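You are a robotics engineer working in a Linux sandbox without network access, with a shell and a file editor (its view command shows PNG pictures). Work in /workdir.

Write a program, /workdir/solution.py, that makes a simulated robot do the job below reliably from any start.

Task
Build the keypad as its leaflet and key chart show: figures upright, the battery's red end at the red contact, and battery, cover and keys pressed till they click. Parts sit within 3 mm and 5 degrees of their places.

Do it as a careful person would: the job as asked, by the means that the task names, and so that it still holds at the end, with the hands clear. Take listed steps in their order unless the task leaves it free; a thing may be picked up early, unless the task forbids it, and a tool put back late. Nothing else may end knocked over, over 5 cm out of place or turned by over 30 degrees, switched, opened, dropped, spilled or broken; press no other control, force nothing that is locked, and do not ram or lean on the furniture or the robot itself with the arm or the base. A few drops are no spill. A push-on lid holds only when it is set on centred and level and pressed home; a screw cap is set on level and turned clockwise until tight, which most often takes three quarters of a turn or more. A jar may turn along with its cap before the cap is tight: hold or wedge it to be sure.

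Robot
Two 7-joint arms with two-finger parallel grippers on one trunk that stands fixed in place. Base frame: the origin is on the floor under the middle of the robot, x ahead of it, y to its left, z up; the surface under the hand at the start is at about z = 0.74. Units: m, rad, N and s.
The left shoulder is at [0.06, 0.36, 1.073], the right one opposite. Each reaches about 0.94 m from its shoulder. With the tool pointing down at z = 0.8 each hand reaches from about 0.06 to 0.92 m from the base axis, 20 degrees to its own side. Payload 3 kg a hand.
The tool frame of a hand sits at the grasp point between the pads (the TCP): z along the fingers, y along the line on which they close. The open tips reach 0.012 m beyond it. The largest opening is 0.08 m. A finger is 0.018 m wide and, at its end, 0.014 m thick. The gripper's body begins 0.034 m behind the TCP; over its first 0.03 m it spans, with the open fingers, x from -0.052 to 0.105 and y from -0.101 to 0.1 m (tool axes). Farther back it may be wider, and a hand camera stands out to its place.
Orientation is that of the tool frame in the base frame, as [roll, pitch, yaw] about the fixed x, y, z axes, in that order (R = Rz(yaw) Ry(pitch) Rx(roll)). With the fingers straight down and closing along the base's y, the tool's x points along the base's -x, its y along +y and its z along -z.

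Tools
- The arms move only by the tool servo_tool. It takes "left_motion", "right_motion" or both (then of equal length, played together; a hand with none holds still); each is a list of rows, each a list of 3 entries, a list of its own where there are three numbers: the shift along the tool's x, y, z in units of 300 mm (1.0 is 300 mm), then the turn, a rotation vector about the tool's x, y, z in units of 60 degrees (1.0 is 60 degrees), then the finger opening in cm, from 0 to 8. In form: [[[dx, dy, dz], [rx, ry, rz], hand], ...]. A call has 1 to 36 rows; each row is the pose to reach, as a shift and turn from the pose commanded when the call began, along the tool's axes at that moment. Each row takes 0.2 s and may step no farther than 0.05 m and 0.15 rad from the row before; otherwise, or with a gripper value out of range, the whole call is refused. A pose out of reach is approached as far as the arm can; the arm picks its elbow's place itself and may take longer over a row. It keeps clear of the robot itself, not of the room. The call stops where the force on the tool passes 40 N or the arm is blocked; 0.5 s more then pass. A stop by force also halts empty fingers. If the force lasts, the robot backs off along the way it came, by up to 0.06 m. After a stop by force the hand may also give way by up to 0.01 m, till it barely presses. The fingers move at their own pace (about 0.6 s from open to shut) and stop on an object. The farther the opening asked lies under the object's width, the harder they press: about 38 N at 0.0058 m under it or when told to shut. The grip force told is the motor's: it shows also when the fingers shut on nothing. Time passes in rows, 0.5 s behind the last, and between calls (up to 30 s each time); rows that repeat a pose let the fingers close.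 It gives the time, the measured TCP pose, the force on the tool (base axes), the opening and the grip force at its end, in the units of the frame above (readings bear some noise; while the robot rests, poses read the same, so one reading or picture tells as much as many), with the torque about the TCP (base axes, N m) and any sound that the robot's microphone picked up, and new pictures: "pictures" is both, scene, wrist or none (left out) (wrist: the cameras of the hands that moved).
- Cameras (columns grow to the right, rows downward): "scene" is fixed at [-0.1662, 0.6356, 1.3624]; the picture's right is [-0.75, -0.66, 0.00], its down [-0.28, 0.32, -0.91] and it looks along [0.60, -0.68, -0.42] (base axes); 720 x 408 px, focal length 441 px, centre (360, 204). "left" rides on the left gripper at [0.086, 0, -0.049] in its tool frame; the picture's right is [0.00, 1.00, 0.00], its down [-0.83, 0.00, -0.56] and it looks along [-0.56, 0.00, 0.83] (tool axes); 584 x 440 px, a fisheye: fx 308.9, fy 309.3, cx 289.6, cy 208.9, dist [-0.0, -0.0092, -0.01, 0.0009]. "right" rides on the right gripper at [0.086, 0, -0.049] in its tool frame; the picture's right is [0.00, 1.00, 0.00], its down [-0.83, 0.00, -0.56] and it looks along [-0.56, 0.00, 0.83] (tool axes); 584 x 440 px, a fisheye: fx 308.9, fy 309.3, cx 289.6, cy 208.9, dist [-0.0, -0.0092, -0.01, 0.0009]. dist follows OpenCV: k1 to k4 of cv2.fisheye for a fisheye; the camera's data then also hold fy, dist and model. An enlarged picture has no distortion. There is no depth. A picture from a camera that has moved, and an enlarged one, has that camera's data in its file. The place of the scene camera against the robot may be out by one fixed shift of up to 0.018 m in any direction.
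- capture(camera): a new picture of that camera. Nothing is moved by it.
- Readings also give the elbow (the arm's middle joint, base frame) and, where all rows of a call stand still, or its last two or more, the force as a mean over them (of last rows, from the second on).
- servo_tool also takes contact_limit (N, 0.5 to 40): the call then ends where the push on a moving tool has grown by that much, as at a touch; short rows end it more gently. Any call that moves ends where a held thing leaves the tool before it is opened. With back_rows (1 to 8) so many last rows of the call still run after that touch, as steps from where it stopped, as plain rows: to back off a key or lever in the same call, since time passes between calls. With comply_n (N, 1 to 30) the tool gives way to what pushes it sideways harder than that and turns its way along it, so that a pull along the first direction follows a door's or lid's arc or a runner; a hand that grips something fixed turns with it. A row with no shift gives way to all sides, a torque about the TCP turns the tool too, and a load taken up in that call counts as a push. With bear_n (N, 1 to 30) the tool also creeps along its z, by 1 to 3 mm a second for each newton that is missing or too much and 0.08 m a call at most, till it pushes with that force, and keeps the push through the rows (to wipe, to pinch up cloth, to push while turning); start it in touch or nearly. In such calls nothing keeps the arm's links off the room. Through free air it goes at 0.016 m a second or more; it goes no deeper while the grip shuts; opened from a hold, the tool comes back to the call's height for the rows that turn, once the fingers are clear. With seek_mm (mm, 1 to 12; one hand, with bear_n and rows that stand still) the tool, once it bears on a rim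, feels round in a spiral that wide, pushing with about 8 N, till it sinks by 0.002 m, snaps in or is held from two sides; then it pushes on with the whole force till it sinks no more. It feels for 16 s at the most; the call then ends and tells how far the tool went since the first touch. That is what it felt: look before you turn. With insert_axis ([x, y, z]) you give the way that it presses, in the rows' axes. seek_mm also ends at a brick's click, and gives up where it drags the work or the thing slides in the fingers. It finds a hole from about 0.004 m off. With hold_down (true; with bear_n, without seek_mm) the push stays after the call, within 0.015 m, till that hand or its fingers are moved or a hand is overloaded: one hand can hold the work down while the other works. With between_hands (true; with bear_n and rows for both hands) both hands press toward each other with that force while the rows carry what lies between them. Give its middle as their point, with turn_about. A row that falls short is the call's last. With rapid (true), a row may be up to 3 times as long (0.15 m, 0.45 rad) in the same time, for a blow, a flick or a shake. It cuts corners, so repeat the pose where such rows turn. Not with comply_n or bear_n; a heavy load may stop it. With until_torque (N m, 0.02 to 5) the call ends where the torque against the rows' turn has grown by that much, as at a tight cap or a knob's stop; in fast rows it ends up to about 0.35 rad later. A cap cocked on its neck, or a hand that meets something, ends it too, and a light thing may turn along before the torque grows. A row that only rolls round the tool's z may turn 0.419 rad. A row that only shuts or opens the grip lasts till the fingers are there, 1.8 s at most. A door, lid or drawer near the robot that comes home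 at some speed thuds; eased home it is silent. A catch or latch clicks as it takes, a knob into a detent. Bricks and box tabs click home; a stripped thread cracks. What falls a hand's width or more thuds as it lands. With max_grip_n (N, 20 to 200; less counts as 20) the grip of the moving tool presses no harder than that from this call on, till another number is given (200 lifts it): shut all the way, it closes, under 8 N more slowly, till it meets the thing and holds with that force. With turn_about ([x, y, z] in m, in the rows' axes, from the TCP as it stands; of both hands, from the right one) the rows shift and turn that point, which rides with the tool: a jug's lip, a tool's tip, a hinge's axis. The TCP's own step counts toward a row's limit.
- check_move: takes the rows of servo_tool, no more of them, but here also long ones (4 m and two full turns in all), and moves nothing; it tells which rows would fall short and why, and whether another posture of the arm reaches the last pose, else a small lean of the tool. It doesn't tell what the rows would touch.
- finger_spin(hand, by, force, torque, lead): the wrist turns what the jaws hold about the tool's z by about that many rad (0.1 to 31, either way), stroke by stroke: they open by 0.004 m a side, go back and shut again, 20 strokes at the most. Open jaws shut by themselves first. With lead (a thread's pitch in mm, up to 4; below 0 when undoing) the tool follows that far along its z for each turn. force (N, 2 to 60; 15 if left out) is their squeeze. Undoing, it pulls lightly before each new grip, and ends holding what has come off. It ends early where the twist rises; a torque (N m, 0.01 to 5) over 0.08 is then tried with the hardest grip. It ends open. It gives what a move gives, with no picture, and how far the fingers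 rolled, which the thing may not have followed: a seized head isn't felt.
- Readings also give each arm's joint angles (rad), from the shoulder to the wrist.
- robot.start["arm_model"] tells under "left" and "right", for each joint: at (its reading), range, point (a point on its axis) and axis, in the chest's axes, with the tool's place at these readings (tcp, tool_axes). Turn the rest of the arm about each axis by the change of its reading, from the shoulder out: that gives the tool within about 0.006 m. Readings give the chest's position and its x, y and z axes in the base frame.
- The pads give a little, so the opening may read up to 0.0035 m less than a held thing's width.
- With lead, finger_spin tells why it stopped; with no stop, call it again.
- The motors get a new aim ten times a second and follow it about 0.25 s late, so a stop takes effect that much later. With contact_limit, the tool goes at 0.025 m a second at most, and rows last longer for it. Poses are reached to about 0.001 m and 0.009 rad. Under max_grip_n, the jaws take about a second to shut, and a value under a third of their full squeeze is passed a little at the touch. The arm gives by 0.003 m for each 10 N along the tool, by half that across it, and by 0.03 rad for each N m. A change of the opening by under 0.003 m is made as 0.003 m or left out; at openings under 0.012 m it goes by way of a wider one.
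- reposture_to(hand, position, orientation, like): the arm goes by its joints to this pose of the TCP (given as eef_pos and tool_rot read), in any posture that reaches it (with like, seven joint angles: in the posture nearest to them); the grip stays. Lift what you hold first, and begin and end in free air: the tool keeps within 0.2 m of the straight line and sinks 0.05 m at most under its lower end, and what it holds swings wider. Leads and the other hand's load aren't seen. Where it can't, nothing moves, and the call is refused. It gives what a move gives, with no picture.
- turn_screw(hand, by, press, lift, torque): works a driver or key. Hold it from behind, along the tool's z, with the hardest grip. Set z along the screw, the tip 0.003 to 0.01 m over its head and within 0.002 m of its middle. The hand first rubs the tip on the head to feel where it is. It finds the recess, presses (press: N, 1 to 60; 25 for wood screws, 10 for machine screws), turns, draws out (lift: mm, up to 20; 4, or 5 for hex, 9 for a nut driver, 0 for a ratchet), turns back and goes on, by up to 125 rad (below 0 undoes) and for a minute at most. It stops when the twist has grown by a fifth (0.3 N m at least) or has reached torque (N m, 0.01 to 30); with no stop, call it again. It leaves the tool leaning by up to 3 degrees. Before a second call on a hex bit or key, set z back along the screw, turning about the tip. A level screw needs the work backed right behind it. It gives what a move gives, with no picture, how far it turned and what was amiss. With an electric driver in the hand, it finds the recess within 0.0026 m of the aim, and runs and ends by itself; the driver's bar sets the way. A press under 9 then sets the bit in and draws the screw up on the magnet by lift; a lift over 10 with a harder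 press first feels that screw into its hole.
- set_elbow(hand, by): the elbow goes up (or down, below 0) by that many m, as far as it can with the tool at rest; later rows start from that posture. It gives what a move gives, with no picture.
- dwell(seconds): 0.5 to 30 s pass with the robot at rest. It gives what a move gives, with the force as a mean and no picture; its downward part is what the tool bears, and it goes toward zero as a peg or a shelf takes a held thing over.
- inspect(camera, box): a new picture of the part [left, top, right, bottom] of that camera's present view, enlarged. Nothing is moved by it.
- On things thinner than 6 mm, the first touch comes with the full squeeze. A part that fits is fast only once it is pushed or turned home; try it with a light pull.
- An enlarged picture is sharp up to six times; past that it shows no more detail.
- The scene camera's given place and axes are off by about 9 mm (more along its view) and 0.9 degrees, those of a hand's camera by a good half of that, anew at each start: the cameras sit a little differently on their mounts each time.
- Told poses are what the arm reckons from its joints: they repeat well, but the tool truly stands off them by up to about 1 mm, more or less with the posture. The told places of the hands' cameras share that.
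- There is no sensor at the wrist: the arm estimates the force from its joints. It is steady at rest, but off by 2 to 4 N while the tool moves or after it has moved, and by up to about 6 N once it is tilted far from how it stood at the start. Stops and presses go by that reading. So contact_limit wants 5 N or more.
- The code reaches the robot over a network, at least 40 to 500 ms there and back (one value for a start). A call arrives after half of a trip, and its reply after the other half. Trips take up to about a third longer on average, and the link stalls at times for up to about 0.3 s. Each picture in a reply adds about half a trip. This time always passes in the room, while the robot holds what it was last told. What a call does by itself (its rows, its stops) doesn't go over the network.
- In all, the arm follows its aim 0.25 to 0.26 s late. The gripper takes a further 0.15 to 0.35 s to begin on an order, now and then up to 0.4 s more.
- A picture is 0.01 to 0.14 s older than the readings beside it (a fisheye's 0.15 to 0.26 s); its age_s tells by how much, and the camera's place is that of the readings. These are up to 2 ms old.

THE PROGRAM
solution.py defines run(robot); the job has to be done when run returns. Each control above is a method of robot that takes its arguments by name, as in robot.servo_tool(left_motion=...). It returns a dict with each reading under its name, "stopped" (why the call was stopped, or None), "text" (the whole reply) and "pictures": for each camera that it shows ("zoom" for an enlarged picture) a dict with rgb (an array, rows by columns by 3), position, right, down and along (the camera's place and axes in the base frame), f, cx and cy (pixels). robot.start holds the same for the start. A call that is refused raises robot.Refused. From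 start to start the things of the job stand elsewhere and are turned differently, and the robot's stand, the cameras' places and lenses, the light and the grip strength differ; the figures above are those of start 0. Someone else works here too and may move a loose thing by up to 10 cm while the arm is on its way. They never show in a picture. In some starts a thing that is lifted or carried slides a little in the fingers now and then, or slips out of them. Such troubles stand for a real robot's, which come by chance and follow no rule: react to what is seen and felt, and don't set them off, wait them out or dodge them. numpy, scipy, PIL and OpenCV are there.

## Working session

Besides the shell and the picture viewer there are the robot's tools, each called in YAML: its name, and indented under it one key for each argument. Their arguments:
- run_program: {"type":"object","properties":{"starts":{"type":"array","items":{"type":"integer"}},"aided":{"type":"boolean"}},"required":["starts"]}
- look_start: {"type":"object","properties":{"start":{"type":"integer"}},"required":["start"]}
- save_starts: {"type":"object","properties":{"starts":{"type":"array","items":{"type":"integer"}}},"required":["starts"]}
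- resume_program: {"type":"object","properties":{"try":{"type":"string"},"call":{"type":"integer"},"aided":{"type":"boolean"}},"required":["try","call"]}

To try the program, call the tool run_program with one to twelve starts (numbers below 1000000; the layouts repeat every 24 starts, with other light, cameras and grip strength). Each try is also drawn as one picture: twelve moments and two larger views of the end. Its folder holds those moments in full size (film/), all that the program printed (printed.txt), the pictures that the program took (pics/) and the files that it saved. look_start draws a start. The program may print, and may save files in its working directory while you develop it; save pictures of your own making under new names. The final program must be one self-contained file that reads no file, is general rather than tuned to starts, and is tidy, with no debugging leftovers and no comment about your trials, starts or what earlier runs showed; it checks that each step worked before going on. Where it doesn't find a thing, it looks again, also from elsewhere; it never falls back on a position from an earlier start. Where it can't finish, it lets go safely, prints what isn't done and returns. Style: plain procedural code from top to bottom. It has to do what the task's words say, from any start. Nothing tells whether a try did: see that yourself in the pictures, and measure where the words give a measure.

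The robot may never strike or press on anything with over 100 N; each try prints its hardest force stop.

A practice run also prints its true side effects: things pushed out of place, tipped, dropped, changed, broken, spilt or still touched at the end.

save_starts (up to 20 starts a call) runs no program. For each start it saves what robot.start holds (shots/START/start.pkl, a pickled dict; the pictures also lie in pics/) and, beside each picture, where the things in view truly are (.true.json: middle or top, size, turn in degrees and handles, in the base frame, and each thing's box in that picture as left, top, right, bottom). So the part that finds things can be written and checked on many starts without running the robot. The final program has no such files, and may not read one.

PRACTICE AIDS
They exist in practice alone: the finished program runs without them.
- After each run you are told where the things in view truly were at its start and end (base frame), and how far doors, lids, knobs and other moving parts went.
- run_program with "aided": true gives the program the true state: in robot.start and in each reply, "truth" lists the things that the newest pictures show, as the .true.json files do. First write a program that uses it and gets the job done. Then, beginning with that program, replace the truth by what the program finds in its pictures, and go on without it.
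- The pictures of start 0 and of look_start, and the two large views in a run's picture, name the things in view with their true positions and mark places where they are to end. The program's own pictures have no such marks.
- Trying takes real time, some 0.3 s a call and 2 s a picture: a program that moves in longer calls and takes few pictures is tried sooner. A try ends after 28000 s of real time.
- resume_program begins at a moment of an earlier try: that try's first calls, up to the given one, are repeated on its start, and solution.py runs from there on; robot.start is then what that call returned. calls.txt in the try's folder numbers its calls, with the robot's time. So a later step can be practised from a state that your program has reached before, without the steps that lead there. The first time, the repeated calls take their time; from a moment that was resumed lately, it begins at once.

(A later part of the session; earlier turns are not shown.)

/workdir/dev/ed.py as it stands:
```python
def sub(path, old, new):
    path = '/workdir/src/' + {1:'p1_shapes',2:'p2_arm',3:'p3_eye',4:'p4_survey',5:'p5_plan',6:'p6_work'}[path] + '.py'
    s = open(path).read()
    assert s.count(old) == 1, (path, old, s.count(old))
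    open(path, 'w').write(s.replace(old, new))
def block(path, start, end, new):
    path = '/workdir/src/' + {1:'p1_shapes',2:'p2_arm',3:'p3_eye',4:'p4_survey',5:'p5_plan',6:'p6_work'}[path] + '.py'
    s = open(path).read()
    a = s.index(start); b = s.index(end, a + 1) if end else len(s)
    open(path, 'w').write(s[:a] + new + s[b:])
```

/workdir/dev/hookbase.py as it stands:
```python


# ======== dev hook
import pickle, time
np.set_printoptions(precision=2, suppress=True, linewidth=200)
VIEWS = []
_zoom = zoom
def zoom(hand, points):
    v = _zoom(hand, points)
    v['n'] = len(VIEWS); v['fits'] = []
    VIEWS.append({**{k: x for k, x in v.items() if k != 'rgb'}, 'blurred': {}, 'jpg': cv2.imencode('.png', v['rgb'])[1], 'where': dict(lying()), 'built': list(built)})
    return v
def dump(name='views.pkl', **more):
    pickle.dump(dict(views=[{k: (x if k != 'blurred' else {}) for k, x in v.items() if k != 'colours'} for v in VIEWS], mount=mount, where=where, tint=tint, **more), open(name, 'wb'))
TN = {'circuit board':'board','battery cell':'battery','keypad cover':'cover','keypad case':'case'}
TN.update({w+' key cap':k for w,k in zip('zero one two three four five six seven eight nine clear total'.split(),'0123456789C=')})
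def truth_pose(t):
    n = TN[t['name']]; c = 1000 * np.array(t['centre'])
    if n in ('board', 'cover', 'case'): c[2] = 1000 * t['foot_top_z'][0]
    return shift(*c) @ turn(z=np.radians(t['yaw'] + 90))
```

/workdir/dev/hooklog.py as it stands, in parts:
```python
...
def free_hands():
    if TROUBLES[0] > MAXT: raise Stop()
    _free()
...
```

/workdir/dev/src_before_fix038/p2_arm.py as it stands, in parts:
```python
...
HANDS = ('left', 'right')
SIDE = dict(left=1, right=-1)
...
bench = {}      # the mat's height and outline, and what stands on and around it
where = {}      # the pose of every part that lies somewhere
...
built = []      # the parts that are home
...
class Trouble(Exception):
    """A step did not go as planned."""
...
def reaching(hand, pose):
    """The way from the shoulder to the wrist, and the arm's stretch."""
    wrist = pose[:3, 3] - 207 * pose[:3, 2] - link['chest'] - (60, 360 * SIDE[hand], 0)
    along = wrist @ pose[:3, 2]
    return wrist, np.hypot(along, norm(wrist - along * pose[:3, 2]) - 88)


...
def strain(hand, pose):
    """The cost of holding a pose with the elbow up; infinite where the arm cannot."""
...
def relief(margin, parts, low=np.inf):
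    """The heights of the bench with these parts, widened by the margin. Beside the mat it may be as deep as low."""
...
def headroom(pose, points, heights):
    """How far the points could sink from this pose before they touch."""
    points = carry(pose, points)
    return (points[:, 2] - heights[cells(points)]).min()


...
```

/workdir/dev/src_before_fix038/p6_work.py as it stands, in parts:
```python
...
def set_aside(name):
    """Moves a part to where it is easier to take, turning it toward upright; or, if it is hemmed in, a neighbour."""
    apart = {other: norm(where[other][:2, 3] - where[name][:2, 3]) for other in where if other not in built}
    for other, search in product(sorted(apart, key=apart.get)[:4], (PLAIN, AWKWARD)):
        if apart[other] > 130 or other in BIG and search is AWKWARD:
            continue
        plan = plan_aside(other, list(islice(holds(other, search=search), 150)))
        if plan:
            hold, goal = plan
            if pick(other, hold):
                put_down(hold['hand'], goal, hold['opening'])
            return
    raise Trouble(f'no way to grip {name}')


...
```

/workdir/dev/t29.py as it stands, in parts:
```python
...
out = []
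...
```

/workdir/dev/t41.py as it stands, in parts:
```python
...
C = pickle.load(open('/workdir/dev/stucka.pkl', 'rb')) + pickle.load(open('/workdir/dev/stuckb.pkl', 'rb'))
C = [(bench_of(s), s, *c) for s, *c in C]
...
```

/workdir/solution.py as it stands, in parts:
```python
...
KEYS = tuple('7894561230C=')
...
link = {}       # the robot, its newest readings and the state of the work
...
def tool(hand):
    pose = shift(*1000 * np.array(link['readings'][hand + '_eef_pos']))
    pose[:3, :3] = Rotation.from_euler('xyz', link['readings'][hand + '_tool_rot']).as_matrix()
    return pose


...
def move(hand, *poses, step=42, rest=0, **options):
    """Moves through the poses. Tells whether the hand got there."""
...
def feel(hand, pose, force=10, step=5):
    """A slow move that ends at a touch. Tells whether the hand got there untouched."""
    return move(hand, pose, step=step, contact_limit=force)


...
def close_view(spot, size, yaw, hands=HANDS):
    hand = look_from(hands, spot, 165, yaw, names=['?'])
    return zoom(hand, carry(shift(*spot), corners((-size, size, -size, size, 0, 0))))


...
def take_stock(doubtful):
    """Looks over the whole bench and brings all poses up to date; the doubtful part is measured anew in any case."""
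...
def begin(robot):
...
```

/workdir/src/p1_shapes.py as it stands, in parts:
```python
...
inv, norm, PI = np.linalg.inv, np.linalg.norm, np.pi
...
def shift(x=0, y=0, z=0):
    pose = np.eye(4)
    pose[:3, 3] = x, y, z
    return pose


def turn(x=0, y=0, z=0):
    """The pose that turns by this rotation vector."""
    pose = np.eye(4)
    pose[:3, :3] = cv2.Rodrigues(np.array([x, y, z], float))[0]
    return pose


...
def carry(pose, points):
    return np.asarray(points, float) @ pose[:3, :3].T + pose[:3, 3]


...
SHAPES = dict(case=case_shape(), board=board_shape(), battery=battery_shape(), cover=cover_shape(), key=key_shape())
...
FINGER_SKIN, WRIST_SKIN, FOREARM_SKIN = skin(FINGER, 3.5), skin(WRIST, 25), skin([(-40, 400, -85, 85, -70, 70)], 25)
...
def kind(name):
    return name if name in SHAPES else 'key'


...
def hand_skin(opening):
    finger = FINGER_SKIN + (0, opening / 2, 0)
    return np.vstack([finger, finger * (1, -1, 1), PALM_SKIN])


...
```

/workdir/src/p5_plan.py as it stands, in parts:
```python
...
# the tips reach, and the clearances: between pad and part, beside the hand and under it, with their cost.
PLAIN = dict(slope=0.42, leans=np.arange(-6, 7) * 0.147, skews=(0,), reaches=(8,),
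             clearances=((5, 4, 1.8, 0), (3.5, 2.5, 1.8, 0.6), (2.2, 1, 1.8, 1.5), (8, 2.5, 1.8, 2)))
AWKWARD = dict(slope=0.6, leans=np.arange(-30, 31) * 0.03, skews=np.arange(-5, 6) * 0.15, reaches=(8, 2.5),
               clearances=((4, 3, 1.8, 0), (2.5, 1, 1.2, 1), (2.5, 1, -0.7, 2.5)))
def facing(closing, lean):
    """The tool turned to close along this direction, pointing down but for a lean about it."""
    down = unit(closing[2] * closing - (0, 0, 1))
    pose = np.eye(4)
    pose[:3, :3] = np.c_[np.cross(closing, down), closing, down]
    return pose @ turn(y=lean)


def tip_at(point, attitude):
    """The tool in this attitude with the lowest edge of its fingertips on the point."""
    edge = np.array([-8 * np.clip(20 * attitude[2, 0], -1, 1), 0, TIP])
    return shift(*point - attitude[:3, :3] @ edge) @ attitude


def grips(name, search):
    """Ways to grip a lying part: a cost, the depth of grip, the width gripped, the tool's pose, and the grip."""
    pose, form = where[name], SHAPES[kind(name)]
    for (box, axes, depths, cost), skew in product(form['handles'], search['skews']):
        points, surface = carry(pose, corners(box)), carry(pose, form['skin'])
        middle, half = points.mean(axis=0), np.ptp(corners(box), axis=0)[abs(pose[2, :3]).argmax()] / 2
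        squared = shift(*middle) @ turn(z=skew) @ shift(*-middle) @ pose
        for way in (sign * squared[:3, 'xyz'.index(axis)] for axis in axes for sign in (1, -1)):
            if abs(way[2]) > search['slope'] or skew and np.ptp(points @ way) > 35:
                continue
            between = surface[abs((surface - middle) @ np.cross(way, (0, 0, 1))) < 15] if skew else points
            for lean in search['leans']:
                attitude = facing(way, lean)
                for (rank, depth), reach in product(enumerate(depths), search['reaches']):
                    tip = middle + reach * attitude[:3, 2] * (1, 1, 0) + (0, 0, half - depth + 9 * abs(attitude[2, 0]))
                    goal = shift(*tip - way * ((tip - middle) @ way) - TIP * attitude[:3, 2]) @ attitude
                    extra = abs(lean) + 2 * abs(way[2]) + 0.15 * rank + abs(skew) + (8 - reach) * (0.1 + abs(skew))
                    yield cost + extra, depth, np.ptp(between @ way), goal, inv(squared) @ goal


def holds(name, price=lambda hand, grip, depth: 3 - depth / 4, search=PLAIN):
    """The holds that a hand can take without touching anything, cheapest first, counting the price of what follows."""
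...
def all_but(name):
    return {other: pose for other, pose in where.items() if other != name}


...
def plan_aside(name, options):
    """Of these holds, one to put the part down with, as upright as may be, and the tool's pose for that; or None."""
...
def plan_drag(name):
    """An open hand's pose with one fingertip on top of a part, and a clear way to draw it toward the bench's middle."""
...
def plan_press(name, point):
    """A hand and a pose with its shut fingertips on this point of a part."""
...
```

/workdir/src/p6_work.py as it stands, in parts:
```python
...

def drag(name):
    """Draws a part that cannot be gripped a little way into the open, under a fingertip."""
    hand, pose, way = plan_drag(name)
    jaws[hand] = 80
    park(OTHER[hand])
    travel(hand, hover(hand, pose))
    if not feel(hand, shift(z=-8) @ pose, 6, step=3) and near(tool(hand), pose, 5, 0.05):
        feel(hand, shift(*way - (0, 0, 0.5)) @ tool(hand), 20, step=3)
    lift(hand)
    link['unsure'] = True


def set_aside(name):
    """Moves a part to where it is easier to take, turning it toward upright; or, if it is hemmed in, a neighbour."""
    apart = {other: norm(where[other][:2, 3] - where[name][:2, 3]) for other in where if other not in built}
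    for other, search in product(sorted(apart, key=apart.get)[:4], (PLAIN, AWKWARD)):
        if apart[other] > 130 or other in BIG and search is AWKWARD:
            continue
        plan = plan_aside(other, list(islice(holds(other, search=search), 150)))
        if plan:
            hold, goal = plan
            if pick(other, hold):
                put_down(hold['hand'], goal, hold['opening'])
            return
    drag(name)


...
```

```bash
cd /workdir; cat > /tmp/e.py <<'EOF'
exec(open('dev/ed.py').read())
block(5, "def plan_drag(name):", "def plan_press(name, point):", '''def plan_drag(name):
    """An open hand's pose with one fingertip on top of a part, and a clear way to draw it toward the bench's middle."""
    points, heights, spread = carry(where[name], SHAPES[kind(name)]['skin']), relief(2, all_but(name)), hand_skin(80)
    crest = points[points[:, 2] > points[:, 2].max() - 3]
    middle, nearest, options = crest.mean(axis=0), crest[crest[:, 0] < crest[:, 0].min() + 9].mean(axis=0), []
    ways = [length * turn(z=yaw)[:3, 0] for length in (15, 30, 45) for yaw in np.arange(24) * PI / 12]
    ways = [way for way in ways if all(headroom(shift(*way * k / 4), points, heights) > -5 for k in (1, 2, 3, 4))]
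    for hand, yaw, lean in product(HANDS, np.arange(36) * PI / 18, np.arange(-13, 14) * 0.08):
        for (extra, top), side in product(enumerate((middle, nearest)), (-47, 47)):
            pose = tip_at(top, facing(turn(z=yaw)[:3, 1], lean)) @ shift(y=side)
            cost, aim = strain(hand, pose) + abs(lean) + extra, (500, 200 * SIDE[hand])
            if cost < np.inf and headroom(pose, spread, heights) > 2:
                options += [(cost + norm((middle + way)[:2] - aim) / 15, hand, pose, way) for way in ways]
    for _, hand, pose, way in sorted(options, key=lambda option: option[0]):
        path = [shift(*way * k / 4) @ pose for k in (4, 3, 2, 1)]
        if strain(hand, path[0]) < np.inf and all(headroom(step, spread, heights) > 2 for step in path):
            return hand, pose, way
    raise Trouble(f'no way to get at {name}')


''')
EOF
python3 /tmp/e.py; (python3 dev/t41.py 0 > /tmp/a.txt 2>&1 & python3 dev/t41.py 1 > /tmp/b.txt 2>&1; wait); cat /tmp/a.txt /tmp/b.txt; sed -n 70,200p dev/hooklog.py; cat dev/mkdrop.sh
```

```text
0 1 [915.  76.] | l lean 0.72 st 712 tw -2.0 way [-43.  12.] 1s | OK
2 8 [914. -59.] | r lean 0.80 st 710 tw 2.5 way [-43. -12.] 1s | OK
3 8 [896. -34.] | r lean 0.72 st 708 tw 1.6 way [-39. -22.] 1s | OK
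10 battery [906.  44.] | NO PLAN
11 8 [893. -14.] | r lean 0.64 st 716 tw 1.8 way [-39. -22.] 1s | OK
18 3 [912.   7.] | NO PLAN
20 battery [915. -62.] | r lean 0.56 st 712 tw 1.8 way [-39. -22.] 1s | OK
20 battery [907. -20.] | r lean 0.56 st 714 tw 2.0 way [-39. -22.] 1s | OK
21 battery [879. 295.] | l lean 0.00 st 693 tw 2.3 way [-43. -12.] 1s | OK
040_start103 battery [920. 356.] | l lean 0.32 st 688 tw 0.1 way [-43. -12.] 1s | OK
2 8 [916. -72.] | r lean 0.80 st 715 tw 2.5 way [-45.   0.] 1s | OK
3 = [904.  47.] | l lean 0.56 st 714 tw -1.8 way [-43.  12.] 1s | OK
5 6 [ 917. -346.] | r lean 0.24 st 715 tw -2.5 way [-43.  12.] 1s | OK
10 battery [891.  42.] | l lean 0.56 st 710 tw -1.8 way [-43.  12.] 1s | l lean 0.32 st 694 tw 1.3 way [-8. 29.] 1s | l lean 0.00 st 699 tw 2.2 way [ 0. 45.] 1s | OK
12 3 [875.   2.] | l lean 0.56 st 711 tw -1.7 way [-22.  39.] 1s | OK
19 7 [904. 404.] | l lean 0.08 st 716 tw 2.3 way [-39. -22.] 1s | OK
20 battery [908.   3.] | r lean 0.80 st 714 tw 1.9 way [-26. -15.] 1s | r lean 0.56 st 715 tw 2.0 way [-23. -39.] 1s | OK
20 battery [916. -55.] | r lean 0.72 st 712 tw 2.5 way [-45.   0.] 1s | OK
21 = [909.  47.] | l lean 0.72 st 713 tw -1.8 way [-43.  12.] 1s | OK
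038_start84 3 [913.  25.] | NO PLAN
            VIEWS[-1].update(truth=t, grip0=GRIP0[h], holder=h, holder_tool=tool(h))
            if norm(a) > 2.5 or t['tilt'] > 3 and n != 'battery': log('   SLID', n, a, 'tilt', t['tilt'], 'open', round(opening(h), 1), 'seen', inv(held[h][1])[:3, 3] - inv(GRIP0[h])[:3, 3])
_persist = persist
class Stop(BaseException): pass
TROUBLES = [0]
_Tinit = Trouble.__init__
def _init(self, *a):
    _Tinit(self, *a); TROUBLES[0] += 1; log('!!', *a, scores())
Trouble.__init__ = _init
_free = free_hands
def free_hands():
    if TROUBLES[0] > MAXT: raise Stop()
    _free()
_run = run
def run(robot):
    import io, contextlib
    buf = io.StringIO()
    try:
        with contextlib.redirect_stdout(buf): _run(robot)
    except Stop: print('stopped by hook')
    except Exception: print(traceback.format_exc()[-1500:])
    finally:
        open('log.txt', 'w').write(buf.getvalue()); dump(bench=bench, built=built)
        print('\n'.join(l[:170] for l in buf.getvalue().splitlines() if '!!' in l or 'SLID' in l or not l.startswith('[') and not l.startswith('Looking'))[-1200:])
        print('built', len(built), 'real', round(time.time() - T0), 'views', len(VIEWS), {k[:5]: (COUNT[k], round(v)) for k, v in SPENT.items()}, 'swivel', round(max(SW or [0])), 'cpu', round(time.process_time()))
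_crowding = crowding
def crowding(hand, poses):
    r = _crowding(hand, poses)
    if r and len(poses) > 1: log('  ~ crowded way', hand, r, len(poses))
    return r
#!/bin/bash
# mkdrop.sh MAXT planfile
cd /workdir; cat src/p*.py dev/hookbase.py dev/hooklog.py dev/hookdrop.py $2 > solution.py; echo "MAXT = ${1:-2}" >> solution.py; python3 -c "import ast;ast.parse(open('solution.py').read())" && echo ok
```

```bash
cd /workdir; cat > dev/hookdrag.py <<'EOF'


def _run(robot):
    begin(robot); link['troubles'] = 0
    free_hands(); take_stock('board')
    names = sorted([n for n in where if n in KEYS], key=lambda n: -where[n][0, 3])[:4] + ['battery', 'battery']
    for name in names:
        try:
            hand, pose, way = plan_drag(name); before = where[name]
            drag(name)
            v = close_view(before[:3, 3] + way, 60, None)
            t = TRUTH[name][0]; P = truth_pose(t)
            print('DRAG', name, before[:2, 3].round(), hand, 'lean', round(np.arccos(-pose[2, 2]), 2), 'way', way[:2].round(), 'moved', (P - before)[:3, 3].round(), 'tilt', t['tilt'], 'yaw', t['yaw'])
            where[name] = P
        except Trouble: pass
EOF
cat src/p*.py dev/hookbase.py dev/hooklog.py dev/hookdrag.py > solution.py; echo "MAXT = 8" >> solution.py
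```

```text
(no output)
```

run_program:
  starts: [103,84]
  aided: true

```text
start 103: the program ran to its end; ended at 323 s after 123 calls; force stops 0; side effects: none; picture: runs/041_start103/film.png
truly, at the start (base frame, m): circuit board middle [0.816, 0.225, 0.77], turned -90.0 degrees; battery cell middle [0.899, 0.299, 0.756], turned -157.0 degrees; keypad cover middle [0.846, -0.146, 0.76], turned -14.0 degrees; seven key cap middle [0.569, 0.22, 0.756], turned 92.0 degrees; eight key cap middle [0.632, -0.258, 0.756], turned 82.0 degrees; nine key cap middle [0.745, -0.151, 0.756], turned -77.0 degrees; four key cap middle [0.602, 0.031, 0.756], turned -52.0 degrees; five key cap middle [0.628, 0.251, 0.756], turned -132.0 degrees; six key cap middle [0.612, -0.161, 0.756], turned -50.0 degrees; one key cap middle [0.919, 0.149, 0.756], turned -140.0 degrees; two key cap middle [0.66, 0.31, 0.756], turned -21.0 degrees; three key cap middle [0.683, -0.034, 0.756], turned 37.0 degrees; zero key cap middle [0.599, -0.214, 0.756], turned 53.0 degrees; clear key cap middle [0.57, 0.106, 0.756], turned -81.0 degrees; total key cap middle [0.675, 0.133, 0.756], turned 104.0 degrees; peg middle [0.62, -0.32, 0.746], turned 5.0 degrees
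truly, at the end (base frame, m): circuit board middle [0.816, 0.225, 0.77], turned -90.0 degrees; battery cell middle [0.873, 0.297, 0.756], turned -155.0 degrees; keypad cover middle [0.846, -0.146, 0.76], turned -14.0 degrees; seven key cap middle [0.569, 0.22, 0.756], turned 92.0 degrees; eight key cap middle [0.632, -0.258, 0.756], turned 82.0 degrees; nine key cap middle [0.742, -0.152, 0.756], turned -77.0 degrees; four key cap middle [0.602, 0.031, 0.756], turned -52.0 degrees; five key cap middle [0.628, 0.251, 0.756], turned -132.0 degrees; six key cap middle [0.612, -0.161, 0.756], turned -50.0 degrees; one key cap middle [0.919, 0.151, 0.756], turned -136.0 degrees; two key cap middle [0.66, 0.31, 0.756], turned -21.0 degrees; three key cap middle [0.667, -0.048, 0.759], turned 46.0 degrees; zero key cap middle [0.599, -0.214, 0.756], turned 53.0 degrees; clear key cap middle [0.57, 0.106, 0.756], turned -81.0 degrees; total key cap middle [0.674, 0.133, 0.756], turned 99.0 degrees; orange t-shirt middle [0.777, 0.494, 0.777], its own corners (two of the hem, then the upper outer ends) [[0.785, 0.428, 0.745], [0.781, 0.476, 0.745], [0.877, 0.528, 0.745], [0.706, 0.44, 0.745]], the middle of its top edge [0.79, 0.57, 0.746], 19% lying open
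DRAG 1 [919. 148.] left lean 0.64 way [-30.   0.] moved [ 0.  3. -2.] tilt 0 yaw -136.0
DRAG 9 [ 746. -151.] right lean 0.0 way [-43. -12.] moved [-4. -1. -2.] tilt 0 yaw -77.0
DRAG 3 [683. -34.] right lean 0.0 way [-32. -32.] moved [-16. -14.   1.] tilt 90 yaw 46.0
DRAG = [675. 133.] left lean 0.0 way [-43.  12.] moved [-1.  0. -2.] tilt 0 yaw 99.0
DRAG battery [899. 299.] left lean 0.32 way [-45.   0.] moved [-9. -2. -1.] tilt 0 yaw -157.0
DRAG battery [890. 297.] left lean 0.0 way [-45.   0.] moved [-17.   0.   0.] tilt 16 yaw -155.0
built 1 real 280 views 41 {'servo': (81, 187), 'inspe': (41, 39), 'set_e': (1, 1)} swivel 35 cpu 54

start 84: the program ran to its end; ended at 330 s after 121 calls; force stops 0; side effects: none; picture: runs/041_start84/film.png
truly, at the start (base frame, m): circuit board middle [0.816, 0.175, 0.77], turned -90.0 degrees; battery cell middle [0.712, 0.259, 0.756], turned -142.0 degrees; keypad cover middle [0.815, -0.165, 0.76], turned -90.0 degrees; seven key cap middle [0.823, 0.264, 0.756], turned -59.0 degrees; eight key cap middle [0.753, -0.076, 0.756], turned -142.0 degrees; nine key cap middle [0.605, 0.034, 0.756], turned 155.0 degrees; four key cap middle [0.8, -0.26, 0.756], turned -48.0 degrees; five key cap middle [0.913, 0.168, 0.756], turned 89.0 degrees; six key cap middle [0.57, -0.142, 0.756], turned -159.0 degrees; one key cap middle [0.607, -0.091, 0.756], turned -168.0 degrees; two key cap middle [0.608, 0.139, 0.756], turned -160.0 degrees; three key cap middle [0.89, -0.062, 0.756], turned -129.0 degrees; zero key cap middle [0.635, -0.135, 0.756], turned -88.0 degrees; clear key cap middle [0.713, 0.142, 0.756], turned 152.0 degrees; total key cap middle [0.589, 0.085, 0.756], turned -30.0 degrees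; peg middle [0.62, -0.37, 0.746], turned 5.0 degrees
truly, at the end (base frame, m): circuit board middle [0.816, 0.175, 0.77], turned -90.0 degrees; battery cell middle [0.694, 0.25, 0.756], turned -141.0 degrees; keypad cover middle [0.815, -0.165, 0.76], turned -90.0 degrees; seven key cap middle [0.806, 0.256, 0.758], turned -71.0 degrees; eight key cap middle [0.753, -0.076, 0.756], turned -142.0 degrees; nine key cap middle [0.605, 0.034, 0.756], turned 155.0 degrees; four key cap middle [0.778, -0.247, 0.759], turned -6.0 degrees; five key cap middle [0.908, 0.186, 0.756], turned 88.0 degrees; six key cap middle [0.57, -0.142, 0.756], turned -159.0 degrees; one key cap middle [0.607, -0.091, 0.756], turned -168.0 degrees; two key cap middle [0.608, 0.139, 0.756], turned -160.0 degrees; three key cap middle [0.889, -0.061, 0.756], turned -132.0 degrees; zero key cap middle [0.635, -0.135, 0.756], turned -88.0 degrees; clear key cap middle [0.713, 0.142, 0.756], turned 152.0 degrees; total key cap middle [0.589, 0.085, 0.756], turned -30.0 degrees; peg middle [0.62, 0.37, 0.746], turned -6.0 degrees
DRAG 5 [912. 168.] left lean 0.56 way [-8. 29.] moved [-4. 18. -2.] tilt 0 yaw 88.0
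DRAG 3 [890. -62.] right lean 0.4 way [-43. -12.] moved [-1.  1. -1.] tilt 0 yaw -132.0
DRAG 7 [823. 264.] left lean 0.0 way [-43. -12.] moved [-17.  -8.   2.] tilt 90 yaw -71.0
DRAG 4 [ 800. -260.] right lean 0.0 way [-43.  12.] moved [-22.  13.   3.] tilt 90 yaw -6.0
DRAG battery [712. 259.] left lean 0.0 way [-43. -12.] moved [-3. -1.  1.] tilt 0 yaw -142.0
DRAG battery [709. 258.] left lean 0.0 way [-43. -12.] moved [-15.  -8.   0.] tilt 23 yaw -141.0
built 1 real 279 views 41 {'servo': (79, 185), 'inspe': (41, 43), 'set_e': (1, 1)} swivel 37 cpu 51
```

```bash
cd /workdir; tail -16 runs/041_start103/log.txt | cut -c1-230; tail -14 runs/041_start84/log.txt | cut -c1-230; sed -n 84,100p runs/041_start103/calls.txt | cut -c1-200
```

```text
[  76    178s]  = examine_key ([660.  310.  757.5]) (2, <[660.3 309.7 757.2] [-0. -0. 69.]>) sc [0.98, 0.98] v31 err [ 0.3 -0.3  1.2] [-0.3 -0.4 -0.4] tilt 0
[  78    182s]  = examine_key ([570.  106.  757.5]) (C, <[570.1 106.  757.7] [ 0. -0.  9.]>) sc [0.99, 0.99] v32 err [ 0.1 -0.   1.7] [ 0.3 -0.3  0.3] tilt 0
[  80    185s]  = examine_key ([916.  146.  757.5]) (1, <[918.9 148.3 757.8] [  0.  -1. -50.]>) sc [0.96, 0.96] v33 err [-0.1 -0.7  1.8] [-0.  -0.8 -0.1] tilt 0
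[  83    194s]  = examine_key ([ 632.  -252.   757.5]) (8, <[ 632.4 -258.1  757.2] [ -0.   0. 172.]>) sc [0.98, 0.98] v34 err [ 0.4 -0.1  1.2] [-0.2 -0.3 -0.2] tilt 0
[  86    210s]   * servo_tool 21 (left hand): the force on the tool changed by as much as  [] {'left': ([903.0, 104.7, 780.2], 79.8)}
DRAG 1 [919. 148.] left lean 0.64 way [-30.   0.] moved [ 0.  3. -2.] tilt 0 yaw -136.0
[  93    234s]   * servo_tool 20 (right hand): the force on the tool changed by as much as [] {'right': ([746.2, -105.0, 776.6], 79.8)}
DRAG 9 [ 746. -151.] right lean 0.0 way [-43. -12.] moved [-4. -1. -2.] tilt 0 yaw -77.0
[  99    253s]   * servo_tool 20 (right hand): the force on the tool changed by as much as [] {'right': ([683.2, -80.9, 776.9], 79.5)}
DRAG 3 [683. -34.] right lean 0.0 way [-32. -32.] moved [-16. -14.   1.] tilt 90 yaw 46.0
[ 106    278s]   * servo_tool 19 (left hand): the force on the tool changed by as much as  [] {'left': ([698.5, 91.4, 776.9], 79.8)}
DRAG = [675. 133.] left lean 0.0 way [-43.  12.] moved [-1.  0. -2.] tilt 0 yaw 99.0
[ 112    295s]   * servo_tool 20 (left hand): the force on the tool changed by as much as  [] {'left': ([866.9, 331.5, 777.8], 79.8)}
DRAG battery [899. 299.] left lean 0.32 way [-45.   0.] moved [-9. -2. -1.] tilt 0 yaw -157.0
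[ 119    315s]   * servo_tool 21 (left hand): the force on the tool changed by as much as  [] {'left': ([843.2, 296.8, 776.1], 79.8)}
DRAG battery [890. 297.] left lean 0.0 way [-45.   0.] moved [-17.   0.   0.] tilt 16 yaw -155.0
[  79    193s]  = examine_key ([712.  140.  756.1]) (C, <[712.8 142.1 756.1] [   0.   -0. -118.]>) sc [0.92, 0.92] v33 err [-0.2  0.1  0.1] [-0.  -0.2 -0.1] tilt 0
[  81    196s]  = examine_key ([912.  166.  756.1]) (5, <[911.6 168.1 757.6] [  1.   0. 179.]>) sc [0.98, 0.99] v34 err [-1.4  0.1  1.6] [-0.1  0.5  0. ] tilt 0
[  83    207s]   * servo_tool 20 (left hand): the force on the tool changed by as much as  [] {'left': ([896.5, 211.9, 778.7], 80.0)}
DRAG 5 [912. 168.] left lean 0.56 way [-8. 29.] moved [-4. 18. -2.] tilt 0 yaw 88.0
[  90    232s]   * servo_tool 20 (right hand): the force on the tool changed by as much as [] {'right': ([842.2, -38.0, 778.5], 79.6)}
DRAG 3 [890. -62.] right lean 0.4 way [-43. -12.] moved [-1.  1. -1.] tilt 0 yaw -132.0
[  97    255s]   * servo_tool 20 (left hand): the force on the tool changed by as much as  [] {'left': ([782.8, 288.1, 775.8], 80.0)}
DRAG 7 [823. 264.] left lean 0.0 way [-43. -12.] moved [-17.  -8.   2.] tilt 90 yaw -71.0
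[ 104    278s]   * servo_tool 20 (right hand): the force on the tool changed by as much as [] {'right': ([764.3, -229.7, 776.0], 79.6)}
DRAG 4 [ 800. -260.] right lean 0.0 way [-43.  12.] moved [-22.  13.   3.] tilt 90 yaw -6.0
[ 111    303s]   * servo_tool 21 (left hand): the force on the tool changed by as much as  [] {'left': ([688.4, 299.8, 774.7], 80.0)}
DRAG battery [712. 259.] left lean 0.0 way [-43. -12.] moved [-3. -1.  1.] tilt 0 yaw -142.0
[ 117    321s]   * servo_tool 20 (left hand): the force on the tool changed by as much as  [] {'left': ([686.1, 298.8, 774.8], 80.0)}
DRAG battery [709. 258.] left lean 0.0 way [-43. -12.] moved [-15.  -8.   0.] tilt 23 yaw -141.0
84 199.5 s servo_tool
85 204.7 s servo_tool
86 209.6 s servo_tool
87 212.3 s servo_tool
88 214.0 s servo_tool
89 216.1 s servo_tool
90 216.1 s inspect
91 224.4 s servo_tool
92 229.1 s servo_tool
93 233.7 s servo_tool
94 237.5 s servo_tool
95 239.2 s servo_tool
96 241.2 s servo_tool
97 241.3 s inspect
98 248.6 s servo_tool
99 253.2 s servo_tool
100 257.0 s servo_tool
```

```bash
cd /workdir; cat > /tmp/e.py <<'EOF'
exec(open('dev/ed.py').read())
sub(6, '''        feel(hand, shift(*way - (0, 0, 0.5)) @ tool(hand), 20, step=3)
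''', '''        pressing = shift(z=-2) @ tool(hand)
        move(hand, pressing, shift(*way) @ pressing, step=3, contact_limit=25)
''')
EOF
python3 /tmp/e.py; cat src/p*.py dev/hookbase.py dev/hooklog.py dev/hookdrag.py > solution.py; echo "MAXT = 8" >> solution.py
```

```text
(no output)
```

run_program:
  starts: [103,84]
  aided: true

```text
start 103: the program ran to its end; ended at 318 s after 122 calls; force stops 1, the hardest at 40 N; side effects: none; picture: runs/042_start103/film.png
truly, at the start (base frame, m): circuit board middle [0.816, 0.225, 0.77], turned -90.0 degrees; battery cell middle [0.899, 0.299, 0.756], turned -157.0 degrees; keypad cover middle [0.846, -0.146, 0.76], turned -14.0 degrees; seven key cap middle [0.569, 0.22, 0.756], turned 92.0 degrees; eight key cap middle [0.632, -0.258, 0.756], turned 82.0 degrees; nine key cap middle [0.745, -0.151, 0.756], turned -77.0 degrees; four key cap middle [0.602, 0.031, 0.756], turned -52.0 degrees; five key cap middle [0.628, 0.251, 0.756], turned -132.0 degrees; six key cap middle [0.612, -0.161, 0.756], turned -50.0 degrees; one key cap middle [0.919, 0.149, 0.756], turned -140.0 degrees; two key cap middle [0.66, 0.31, 0.756], turned -21.0 degrees; three key cap middle [0.683, -0.034, 0.756], turned 37.0 degrees; zero key cap middle [0.599, -0.214, 0.756], turned 53.0 degrees; clear key cap middle [0.57, 0.106, 0.756], turned -81.0 degrees; total key cap middle [0.675, 0.133, 0.756], turned 104.0 degrees; peg middle [0.62, -0.32, 0.746], turned 5.0 degrees
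truly, at the end (base frame, m): circuit board middle [0.816, 0.225, 0.77], turned -90.0 degrees; battery cell middle [0.839, 0.292, 0.756], turned -158.0 degrees; keypad cover middle [0.846, -0.146, 0.76], turned -14.0 degrees; seven key cap middle [0.569, 0.22, 0.756], turned 92.0 degrees; eight key cap middle [0.632, -0.258, 0.756], turned 82.0 degrees; nine key cap middle [0.74, -0.152, 0.756], turned -77.0 degrees; four key cap middle [0.602, 0.031, 0.756], turned -52.0 degrees; five key cap middle [0.628, 0.251, 0.756], turned -132.0 degrees; six key cap middle [0.612, -0.161, 0.756], turned -50.0 degrees; one key cap middle [0.926, 0.157, 0.756], turned -105.0 degrees; two key cap middle [0.66, 0.31, 0.756], turned -21.0 degrees; three key cap middle [0.667, -0.05, 0.756], turned 41.0 degrees; zero key cap middle [0.599, -0.214, 0.756], turned 53.0 degrees; clear key cap middle [0.57, 0.106, 0.756], turned -81.0 degrees; total key cap middle [0.668, 0.134, 0.756], turned 96.0 degrees; orange t-shirt middle [0.777, 0.494, 0.777], its own corners (two of the hem, then the upper outer ends) [[0.785, 0.428, 0.745], [0.781, 0.476, 0.745], [0.877, 0.528, 0.745], [0.706, 0.44, 0.745]], the middle of its top edge [0.79, 0.57, 0.746], 19% lying open
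DRAG 1 [919. 148.] left lean 0.64 way [-30.   0.] moved [ 7.  9. -2.] tilt 0 yaw -105.0
DRAG 9 [ 746. -151.] right lean 0.0 way [-43. -12.] moved [-6. -1. -1.] tilt 0 yaw -77.0
DRAG 3 [683. -34.] right lean 0.0 way [-32. -32.] moved [-16. -16.  -2.] tilt 0 yaw 41.0
DRAG = [675. 133.] left lean 0.0 way [-43.  12.] moved [-7.  1. -2.] tilt 0 yaw 96.0
DRAG battery [899. 299.] left lean 0.24 way [-45.   0.] moved [-30.  -4.  -1.] tilt 23 yaw -157.0
DRAG battery [869. 295.] left lean 0.0 way [-45.   0.] moved [-30.  -3.   0.] tilt 23 yaw -158.0
built 1 real 275 views 41 {'servo': (80, 186), 'inspe': (41, 38), 'set_e': (1, 1)} swivel 32 cpu 52

start 84: the program ran to its end; ended at 327 s after 122 calls; force stops 1, the hardest at 40 N; side effects: none; picture: runs/042_start84/film.png
truly, at the start (base frame, m): circuit board middle [0.816, 0.175, 0.77], turned -90.0 degrees; battery cell middle [0.712, 0.259, 0.756], turned -142.0 degrees; keypad cover middle [0.815, -0.165, 0.76], turned -90.0 degrees; seven key cap middle [0.823, 0.264, 0.756], turned -59.0 degrees; eight key cap middle [0.753, -0.076, 0.756], turned -142.0 degrees; nine key cap middle [0.605, 0.034, 0.756], turned 155.0 degrees; four key cap middle [0.8, -0.26, 0.756], turned -48.0 degrees; five key cap middle [0.913, 0.168, 0.756], turned 89.0 degrees; six key cap middle [0.57, -0.142, 0.756], turned -159.0 degrees; one key cap middle [0.607, -0.091, 0.756], turned -168.0 degrees; two key cap middle [0.608, 0.139, 0.756], turned -160.0 degrees; three key cap middle [0.89, -0.062, 0.756], turned -129.0 degrees; zero key cap middle [0.635, -0.135, 0.756], turned -88.0 degrees; clear key cap middle [0.713, 0.142, 0.756], turned 152.0 degrees; total key cap middle [0.589, 0.085, 0.756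], turned -30.0 degrees; peg middle [0.62, -0.37, 0.746], turned 5.0 degrees
truly, at the end (base frame, m): circuit board middle [0.816, 0.175, 0.77], turned -90.0 degrees; battery cell middle [0.663, 0.239, 0.756], turned -141.0 degrees; keypad cover middle [0.815, -0.165, 0.76], turned -90.0 degrees; seven key cap middle [0.799, 0.255, 0.756], turned -61.0 degrees; eight key cap middle [0.753, -0.076, 0.756], turned -142.0 degrees; nine key cap middle [0.605, 0.034, 0.756], turned 155.0 degrees; four key cap middle [0.769, -0.248, 0.756], turned -45.0 degrees; five key cap middle [0.908, 0.186, 0.756], turned 88.0 degrees; six key cap middle [0.57, -0.142, 0.756], turned -159.0 degrees; one key cap middle [0.607, -0.091, 0.756], turned -168.0 degrees; two key cap middle [0.608, 0.139, 0.756], turned -160.0 degrees; three key cap middle [0.891, -0.063, 0.756], turned -133.0 degrees; zero key cap middle [0.635, -0.135, 0.756], turned -88.0 degrees; clear key cap middle [0.713, 0.142, 0.756], turned 152.0 degrees; total key cap middle [0.589, 0.085, 0.756], turned -30.0 degrees; peg middle [0.62, 0.37, 0.746], turned -6.0 degrees
DRAG 5 [912. 168.] left lean 0.56 way [-8. 29.] moved [-4. 18. -1.] tilt 0 yaw 88.0
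DRAG 3 [890. -62.] right lean 0.4 way [-43. -12.] moved [ 1. -1. -1.] tilt 0 yaw -133.0
DRAG 7 [823. 264.] left lean 0.0 way [-43. -12.] moved [-24.  -9.  -0.] tilt 0 yaw -61.0
DRAG 4 [ 800. -260.] right lean 0.0 way [-43.  12.] moved [-31.  12.  -0.] tilt 0 yaw -45.0
DRAG battery [712. 259.] left lean 0.0 way [-43. -12.] moved [-26. -12.  -1.] tilt 30 yaw -141.0
DRAG battery [686. 247.] left lean 0.0 way [-43. -12.] moved [-23.  -8.   0.] tilt 83 yaw -141.0
built 1 real 285 views 41 {'servo': (79, 195), 'inspe': (41, 40), 'set_e': (2, 2)} swivel 31 cpu 49
```

```bash
cd /workdir; grep -h -B1 -A1 "passed\|40 N\|force on the tool" runs/042_start*/log.txt | grep -v "changed by" | grep "\*" | cut -c1-300; cat > /tmp/e.py <<'EOF'
exec(open('dev/ed.py').read())
sub(6, '''        pressing = shift(z=-2) @ tool(hand)
        move(hand, pressing, shift(*way) @ pressing, step=3, contact_limit=25)
''', '''        move(hand, tool(hand), rest=3, bear_n=8, insert_axis=(-pose[2, :3]).tolist(), hold_down=True)
        move(hand, shift(*way) @ tool(hand), step=2.2, bear_n=8, insert_axis=(-pose[2, :3]).tolist())
''')
EOF
python3 /tmp/e.py; cat src/p*.py dev/hookbase.py dev/hooklog.py dev/hookdrag.py > solution.py; echo "MAXT = 8" >> solution.py
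```

```text
[  94    237s]   * servo_tool 6 (right hand): the force on the tool passed its limit at 40 N (the readings are from after the stop); the commanded pose is now the measured one [] {'right': ([738.5, -105.6, 776.9], 80.1)}
[  85    207s]   * servo_tool 12 (left hand): the force on the tool passed its limit at 40 N (the readings are from after the stop); the commanded pose is now the measured one [] {'left': ([889.6, 236.1, 778.1], 80.0)}
```

run_program:
  starts: [103,84]
  aided: true

```text
start 103: the program ran to its end; ended at 333 s after 130 calls; force stops 2, the hardest at 40 N; side effects: none; picture: runs/043_start103/film.png
truly, at the start (base frame, m): circuit board middle [0.816, 0.225, 0.77], turned -90.0 degrees; battery cell middle [0.899, 0.299, 0.756], turned -157.0 degrees; keypad cover middle [0.846, -0.146, 0.76], turned -14.0 degrees; seven key cap middle [0.569, 0.22, 0.756], turned 92.0 degrees; eight key cap middle [0.632, -0.258, 0.756], turned 82.0 degrees; nine key cap middle [0.745, -0.151, 0.756], turned -77.0 degrees; four key cap middle [0.602, 0.031, 0.756], turned -52.0 degrees; five key cap middle [0.628, 0.251, 0.756], turned -132.0 degrees; six key cap middle [0.612, -0.161, 0.756], turned -50.0 degrees; one key cap middle [0.919, 0.149, 0.756], turned -140.0 degrees; two key cap middle [0.66, 0.31, 0.756], turned -21.0 degrees; three key cap middle [0.683, -0.034, 0.756], turned 37.0 degrees; zero key cap middle [0.599, -0.214, 0.756], turned 53.0 degrees; clear key cap middle [0.57, 0.106, 0.756], turned -81.0 degrees; total key cap middle [0.675, 0.133, 0.756], turned 104.0 degrees; peg middle [0.62, -0.32, 0.746], turned 5.0 degrees
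truly, at the end (base frame, m): circuit board middle [0.815, 0.223, 0.77], turned -88.0 degrees; battery cell middle [0.825, 0.282, 0.756], turned -157.0 degrees; keypad cover middle [0.846, -0.146, 0.76], turned -14.0 degrees; seven key cap middle [0.569, 0.22, 0.756], turned 92.0 degrees; eight key cap middle [0.632, -0.258, 0.756], turned 82.0 degrees; nine key cap middle [0.737, -0.154, 0.756], turned -77.0 degrees; four key cap middle [0.602, 0.031, 0.756], turned -52.0 degrees; five key cap middle [0.628, 0.251, 0.756], turned -132.0 degrees; six key cap middle [0.612, -0.161, 0.756], turned -50.0 degrees; one key cap middle [0.912, 0.153, 0.756], turned -124.0 degrees; two key cap middle [0.66, 0.31, 0.756], turned -21.0 degrees; three key cap middle [0.677, -0.039, 0.756], turned 36.0 degrees; zero key cap middle [0.599, -0.214, 0.756], turned 53.0 degrees; clear key cap middle [0.57, 0.106, 0.756], turned -81.0 degrees; total key cap middle [0.654, 0.138, 0.756], turned 104.0 degrees; orange t-shirt middle [0.777, 0.494, 0.777], its own corners (two of the hem, then the upper outer ends) [[0.785, 0.428, 0.745], [0.781, 0.476, 0.745], [0.877, 0.528, 0.745], [0.706, 0.44, 0.745]], the middle of its top edge [0.79, 0.57, 0.746], 19% lying open
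DRAG 1 [919. 149.] left lean 0.64 way [-30.   0.] moved [-7.  4. -2.] tilt 0 yaw -124.0
DRAG 9 [ 746. -151.] right lean 0.0 way [-43. -12.] moved [-8. -3. -1.] tilt 0 yaw -77.0
DRAG 3 [683. -34.] right lean 0.0 way [-32. -32.] moved [-6. -4. -2.] tilt 0 yaw 36.0
DRAG = [675. 133.] left lean 0.0 way [-43.  12.] moved [-21.   5.  -2.] tilt 0 yaw 104.0
DRAG battery [899. 299.] left lean 0.32 way [-43. -12.] moved [-36. -12.  -1.] tilt 0 yaw -157.0
DRAG battery [863. 287.] left lean 0.0 way [-45.   0.] moved [-38.  -5.   0.] tilt 45 yaw -157.0
built 1 real 299 views 41 {'servo': (88, 205), 'inspe': (41, 41), 'set_e': (1, 1)} swivel 33 cpu 53

start 84: the program ran to its end; ended at 340 s after 129 calls; force stops 0; side effects: none; picture: runs/043_start84/film.png
truly, at the start (base frame, m): circuit board middle [0.816, 0.175, 0.77], turned -90.0 degrees; battery cell middle [0.712, 0.259, 0.756], turned -142.0 degrees; keypad cover middle [0.815, -0.165, 0.76], turned -90.0 degrees; seven key cap middle [0.823, 0.264, 0.756], turned -59.0 degrees; eight key cap middle [0.753, -0.076, 0.756], turned -142.0 degrees; nine key cap middle [0.605, 0.034, 0.756], turned 155.0 degrees; four key cap middle [0.8, -0.26, 0.756], turned -48.0 degrees; five key cap middle [0.913, 0.168, 0.756], turned 89.0 degrees; six key cap middle [0.57, -0.142, 0.756], turned -159.0 degrees; one key cap middle [0.607, -0.091, 0.756], turned -168.0 degrees; two key cap middle [0.608, 0.139, 0.756], turned -160.0 degrees; three key cap middle [0.89, -0.062, 0.756], turned -129.0 degrees; zero key cap middle [0.635, -0.135, 0.756], turned -88.0 degrees; clear key cap middle [0.713, 0.142, 0.756], turned 152.0 degrees; total key cap middle [0.589, 0.085, 0.756], turned -30.0 degrees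; peg middle [0.62, -0.37, 0.746], turned 5.0 degrees
truly, at the end (base frame, m): circuit board middle [0.816, 0.175, 0.77], turned -90.0 degrees; battery cell middle [0.664, 0.246, 0.756], turned -132.0 degrees; keypad cover middle [0.815, -0.165, 0.76], turned -90.0 degrees; seven key cap middle [0.801, 0.256, 0.756], turned -65.0 degrees; eight key cap middle [0.753, -0.076, 0.756], turned -142.0 degrees; nine key cap middle [0.605, 0.034, 0.756], turned 155.0 degrees; four key cap middle [0.764, -0.25, 0.756], turned -52.0 degrees; five key cap middle [0.907, 0.19, 0.756], turned 87.0 degrees; six key cap middle [0.57, -0.142, 0.756], turned -159.0 degrees; one key cap middle [0.607, -0.091, 0.756], turned -168.0 degrees; two key cap middle [0.608, 0.139, 0.756], turned -160.0 degrees; three key cap middle [0.891, -0.006, 0.756], turned -141.0 degrees; zero key cap middle [0.635, -0.135, 0.756], turned -88.0 degrees; clear key cap middle [0.713, 0.142, 0.756], turned 152.0 degrees; total key cap middle [0.589, 0.085, 0.756], turned -30.0 degrees; peg middle [0.62, 0.37, 0.746], turned -6.0 degrees
DRAG 5 [912. 168.] left lean 0.56 way [-8. 29.] moved [-5. 22. -1.] tilt 0 yaw 87.0
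DRAG 3 [889. -62.] right lean 0.4 way [-43. -12.] moved [ 2. 57. -0.] tilt 0 yaw -141.0
DRAG 7 [823. 264.] left lean 0.0 way [-43. -12.] moved [-22.  -8.  -0.] tilt 0 yaw -65.0
DRAG 4 [ 800. -260.] right lean 0.0 way [-43.  12.] moved [-36.  10.  -0.] tilt 0 yaw -52.0
DRAG battery [712. 259.] left lean 0.0 way [-43. -12.] moved [-34. -13.   1.] tilt 23 yaw -142.0
DRAG battery [678. 246.] left lean 0.0 way [-43. -12.] moved [-14.   0.   0.] tilt 45 yaw -132.0
built 1 real 297 views 41 {'servo': (87, 206), 'inspe': (41, 42), 'set_e': (1, 1)} swivel 36 cpu 50
```

```bash
cd /workdir; mkdir -p dev/src_with_drag; cp src/*.py dev/src_with_drag/; cat > /tmp/e.py <<'EOF'
exec(open('dev/ed.py').read())
block(5, "def plan_drag(name):", "def plan_press(name, point):", "")
block(6, "def drag(name):", "def set_aside(name):", "")
sub(6, "    drag(name)\n", "    raise Trouble(f'no way to grip {name}')\n")
sub(5, "leans=np.arange(-6, 7) * 0.147, skews=(0,), reaches=(8,),", "leans=np.arange(-6, 7) * 0.147, skews=(0,), rolls=(0,), reaches=(8,),")
sub(5, "skews=np.arange(-5, 6) * 0.15, reaches=(8, 2.5),", "skews=np.arange(-5, 6) * 0.15, rolls=(0,), reaches=(8, 2.5),")
sub(5, "skew in product(form['handles'], search['skews']):", "skew, roll in product(form['handles'], search['skews'], search['rolls']):")
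sub(5, '''        squared = shift(*middle) @ turn(z=skew) @ shift(*-middle) @ pose
        for way in (sign * squared[:3, 'xyz'.index(axis)] for axis in axes for sign in (1, -1)):
''', '''        for axis, sign in product(axes, (1, -1)):
            way = sign * pose[:3, 'xyz'.index(axis)]
            squared = shift(*middle) @ turn(z=skew) @ turn(*roll * np.cross(way, (0, 0, 1))) @ shift(*-middle) @ pose
            way = sign * squared[:3, 'xyz'.index(axis)]
''')
EOF
python3 /tmp/e.py; cat > dev/t43.py <<'EOF'
import sys
exec(open('/workdir/dev/t41.py').read().split('for B, s, name')[0])
for B, s, name, W, b, rests in C[int(sys.argv[1])::2]:
    bench.update(B); bench['rests'] = rests; where.clear(); where.update(W); built[:] = b; out = [f'{s} {name} {where[name][:2, 3].round()}']
    for rolls in ((-0.12, 0.12), (-0.24, 0.24)):
        t = time.time(); options = list(islice(holds(name, search=dict(AWKWARD, rolls=rolls)), 150)); t = time.time() - t
        plan = plan_aside(name, options)
        out.append(f'{len(options)} {t:.0f}s')
        if plan:
            P = where[name] @ plan[0]['approach']; tips = carry(P, hand_skin(plan[0]['width']))[:2 * len(FINGER_SKIN), 2].reshape(2, -1).min(axis=1) - bench['level']
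            out[-1] += f" lean {np.arccos(-P[2,2]):.2f} st {reaching(plan[0]['hand'], P)[1]:.0f} tips {tips} w {plan[0]['width']:.0f} op {plan[0]['opening']:.0f}"
    print(' | '.join(out), flush=True)
EOF
(python3 dev/t43.py 0 > /tmp/a.txt 2>&1 & python3 dev/t43.py 1 > /tmp/b.txt 2>&1; wait); cat /tmp/a.txt /tmp/b.txt
```

```text
0 1 [915.  76.] | 0 3s | 0 3s
2 8 [914. -59.] | 0 3s | 0 3s
Traceback (most recent call last):
  File "/workdir/dev/t43.py", line 7, in <module>
    plan = plan_aside(name, options)
  File "<string>", line 1297, in plan_aside
  File "<string>", line 1258, in at_its_turn
  File "<string>", line 1247, in plan_direct
  File "<string>", line 1215, in holds
  File "<string>", line 1239, in price
KeyError: 'left'
2 8 [916. -72.] | 0 3s | 0 3s
3 = [904.  47.] | 0 3s | 0 3s
5 6 [ 917. -346.] | 0 8s | 0 9s
10 battery [891.  42.] | 0 3s | 0 3s
12 3 [875.   2.] | 0 5s | 0 5s
Traceback (most recent call last):
  File "/workdir/dev/t43.py", line 7, in <module>
    plan = plan_aside(name, options)
  File "<string>", line 1297, in plan_aside
  File "<string>", line 1258, in at_its_turn
  File "<string>", line 1247, in plan_direct
  File "<string>", line 1215, in holds
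  File "<string>", line 1239, in price
KeyError: 'left'
```

```bash
cd /workdir; sed -i "s/^for B, s, name, W, b, rests in C\[int/mount.update(pickle.load(open('\/workdir\/runs\/043_start84\/views.pkl', 'rb'))['mount'])\n&/" dev/t43.py; (python3 dev/t43.py 0 > /tmp/a.txt 2>&1 & python3 dev/t43.py 1 > /tmp/b.txt 2>&1; wait); cat /tmp/a.txt /tmp/b.txt
```

```text
0 1 [915.  76.] | 0 3s | 0 2s
2 8 [914. -59.] | 0 3s | 0 2s
3 8 [896. -34.] | 146 2s lean 0.79 st 715 tips [ 6.72 11.72] w 27 op 35 | 150 2s lean 0.89 st 716 tips [ 2.95 12.85] w 27 op 35
10 battery [906.  44.] | 0 3s | 0 3s
11 8 [893. -14.] | 0 3s | 0 2s
18 3 [912.   7.] | 0 2s | 0 2s
20 battery [915. -62.] | 0 3s | 0 3s
20 battery [907. -20.] | 0 3s | 0 3s
21 battery [879. 295.] | 0 15s | 0 16s
040_start103 battery [920. 356.] | 0 11s | 0 11s
2 8 [916. -72.] | 0 2s | 0 2s
3 = [904.  47.] | 0 3s | 0 2s
5 6 [ 917. -346.] | 0 7s | 0 9s
10 battery [891.  42.] | 0 3s | 0 3s
12 3 [875.   2.] | 0 5s | 0 5s
19 7 [904. 404.] | 57 9s lean 0.55 st 705 tips [ 7.2  11.28] w 20 op 25 | 150 8s lean 0.70 st 696 tips [ 2.25 11.3 ] w 24 op 29
20 battery [908.   3.] | 0 3s | 0 3s
20 battery [916. -55.] | 0 3s | 0 3s
21 = [909.  47.] | 0 3s | 0 3s
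038_start84 3 [913.  25.] | 0 3s | 0 3s
```

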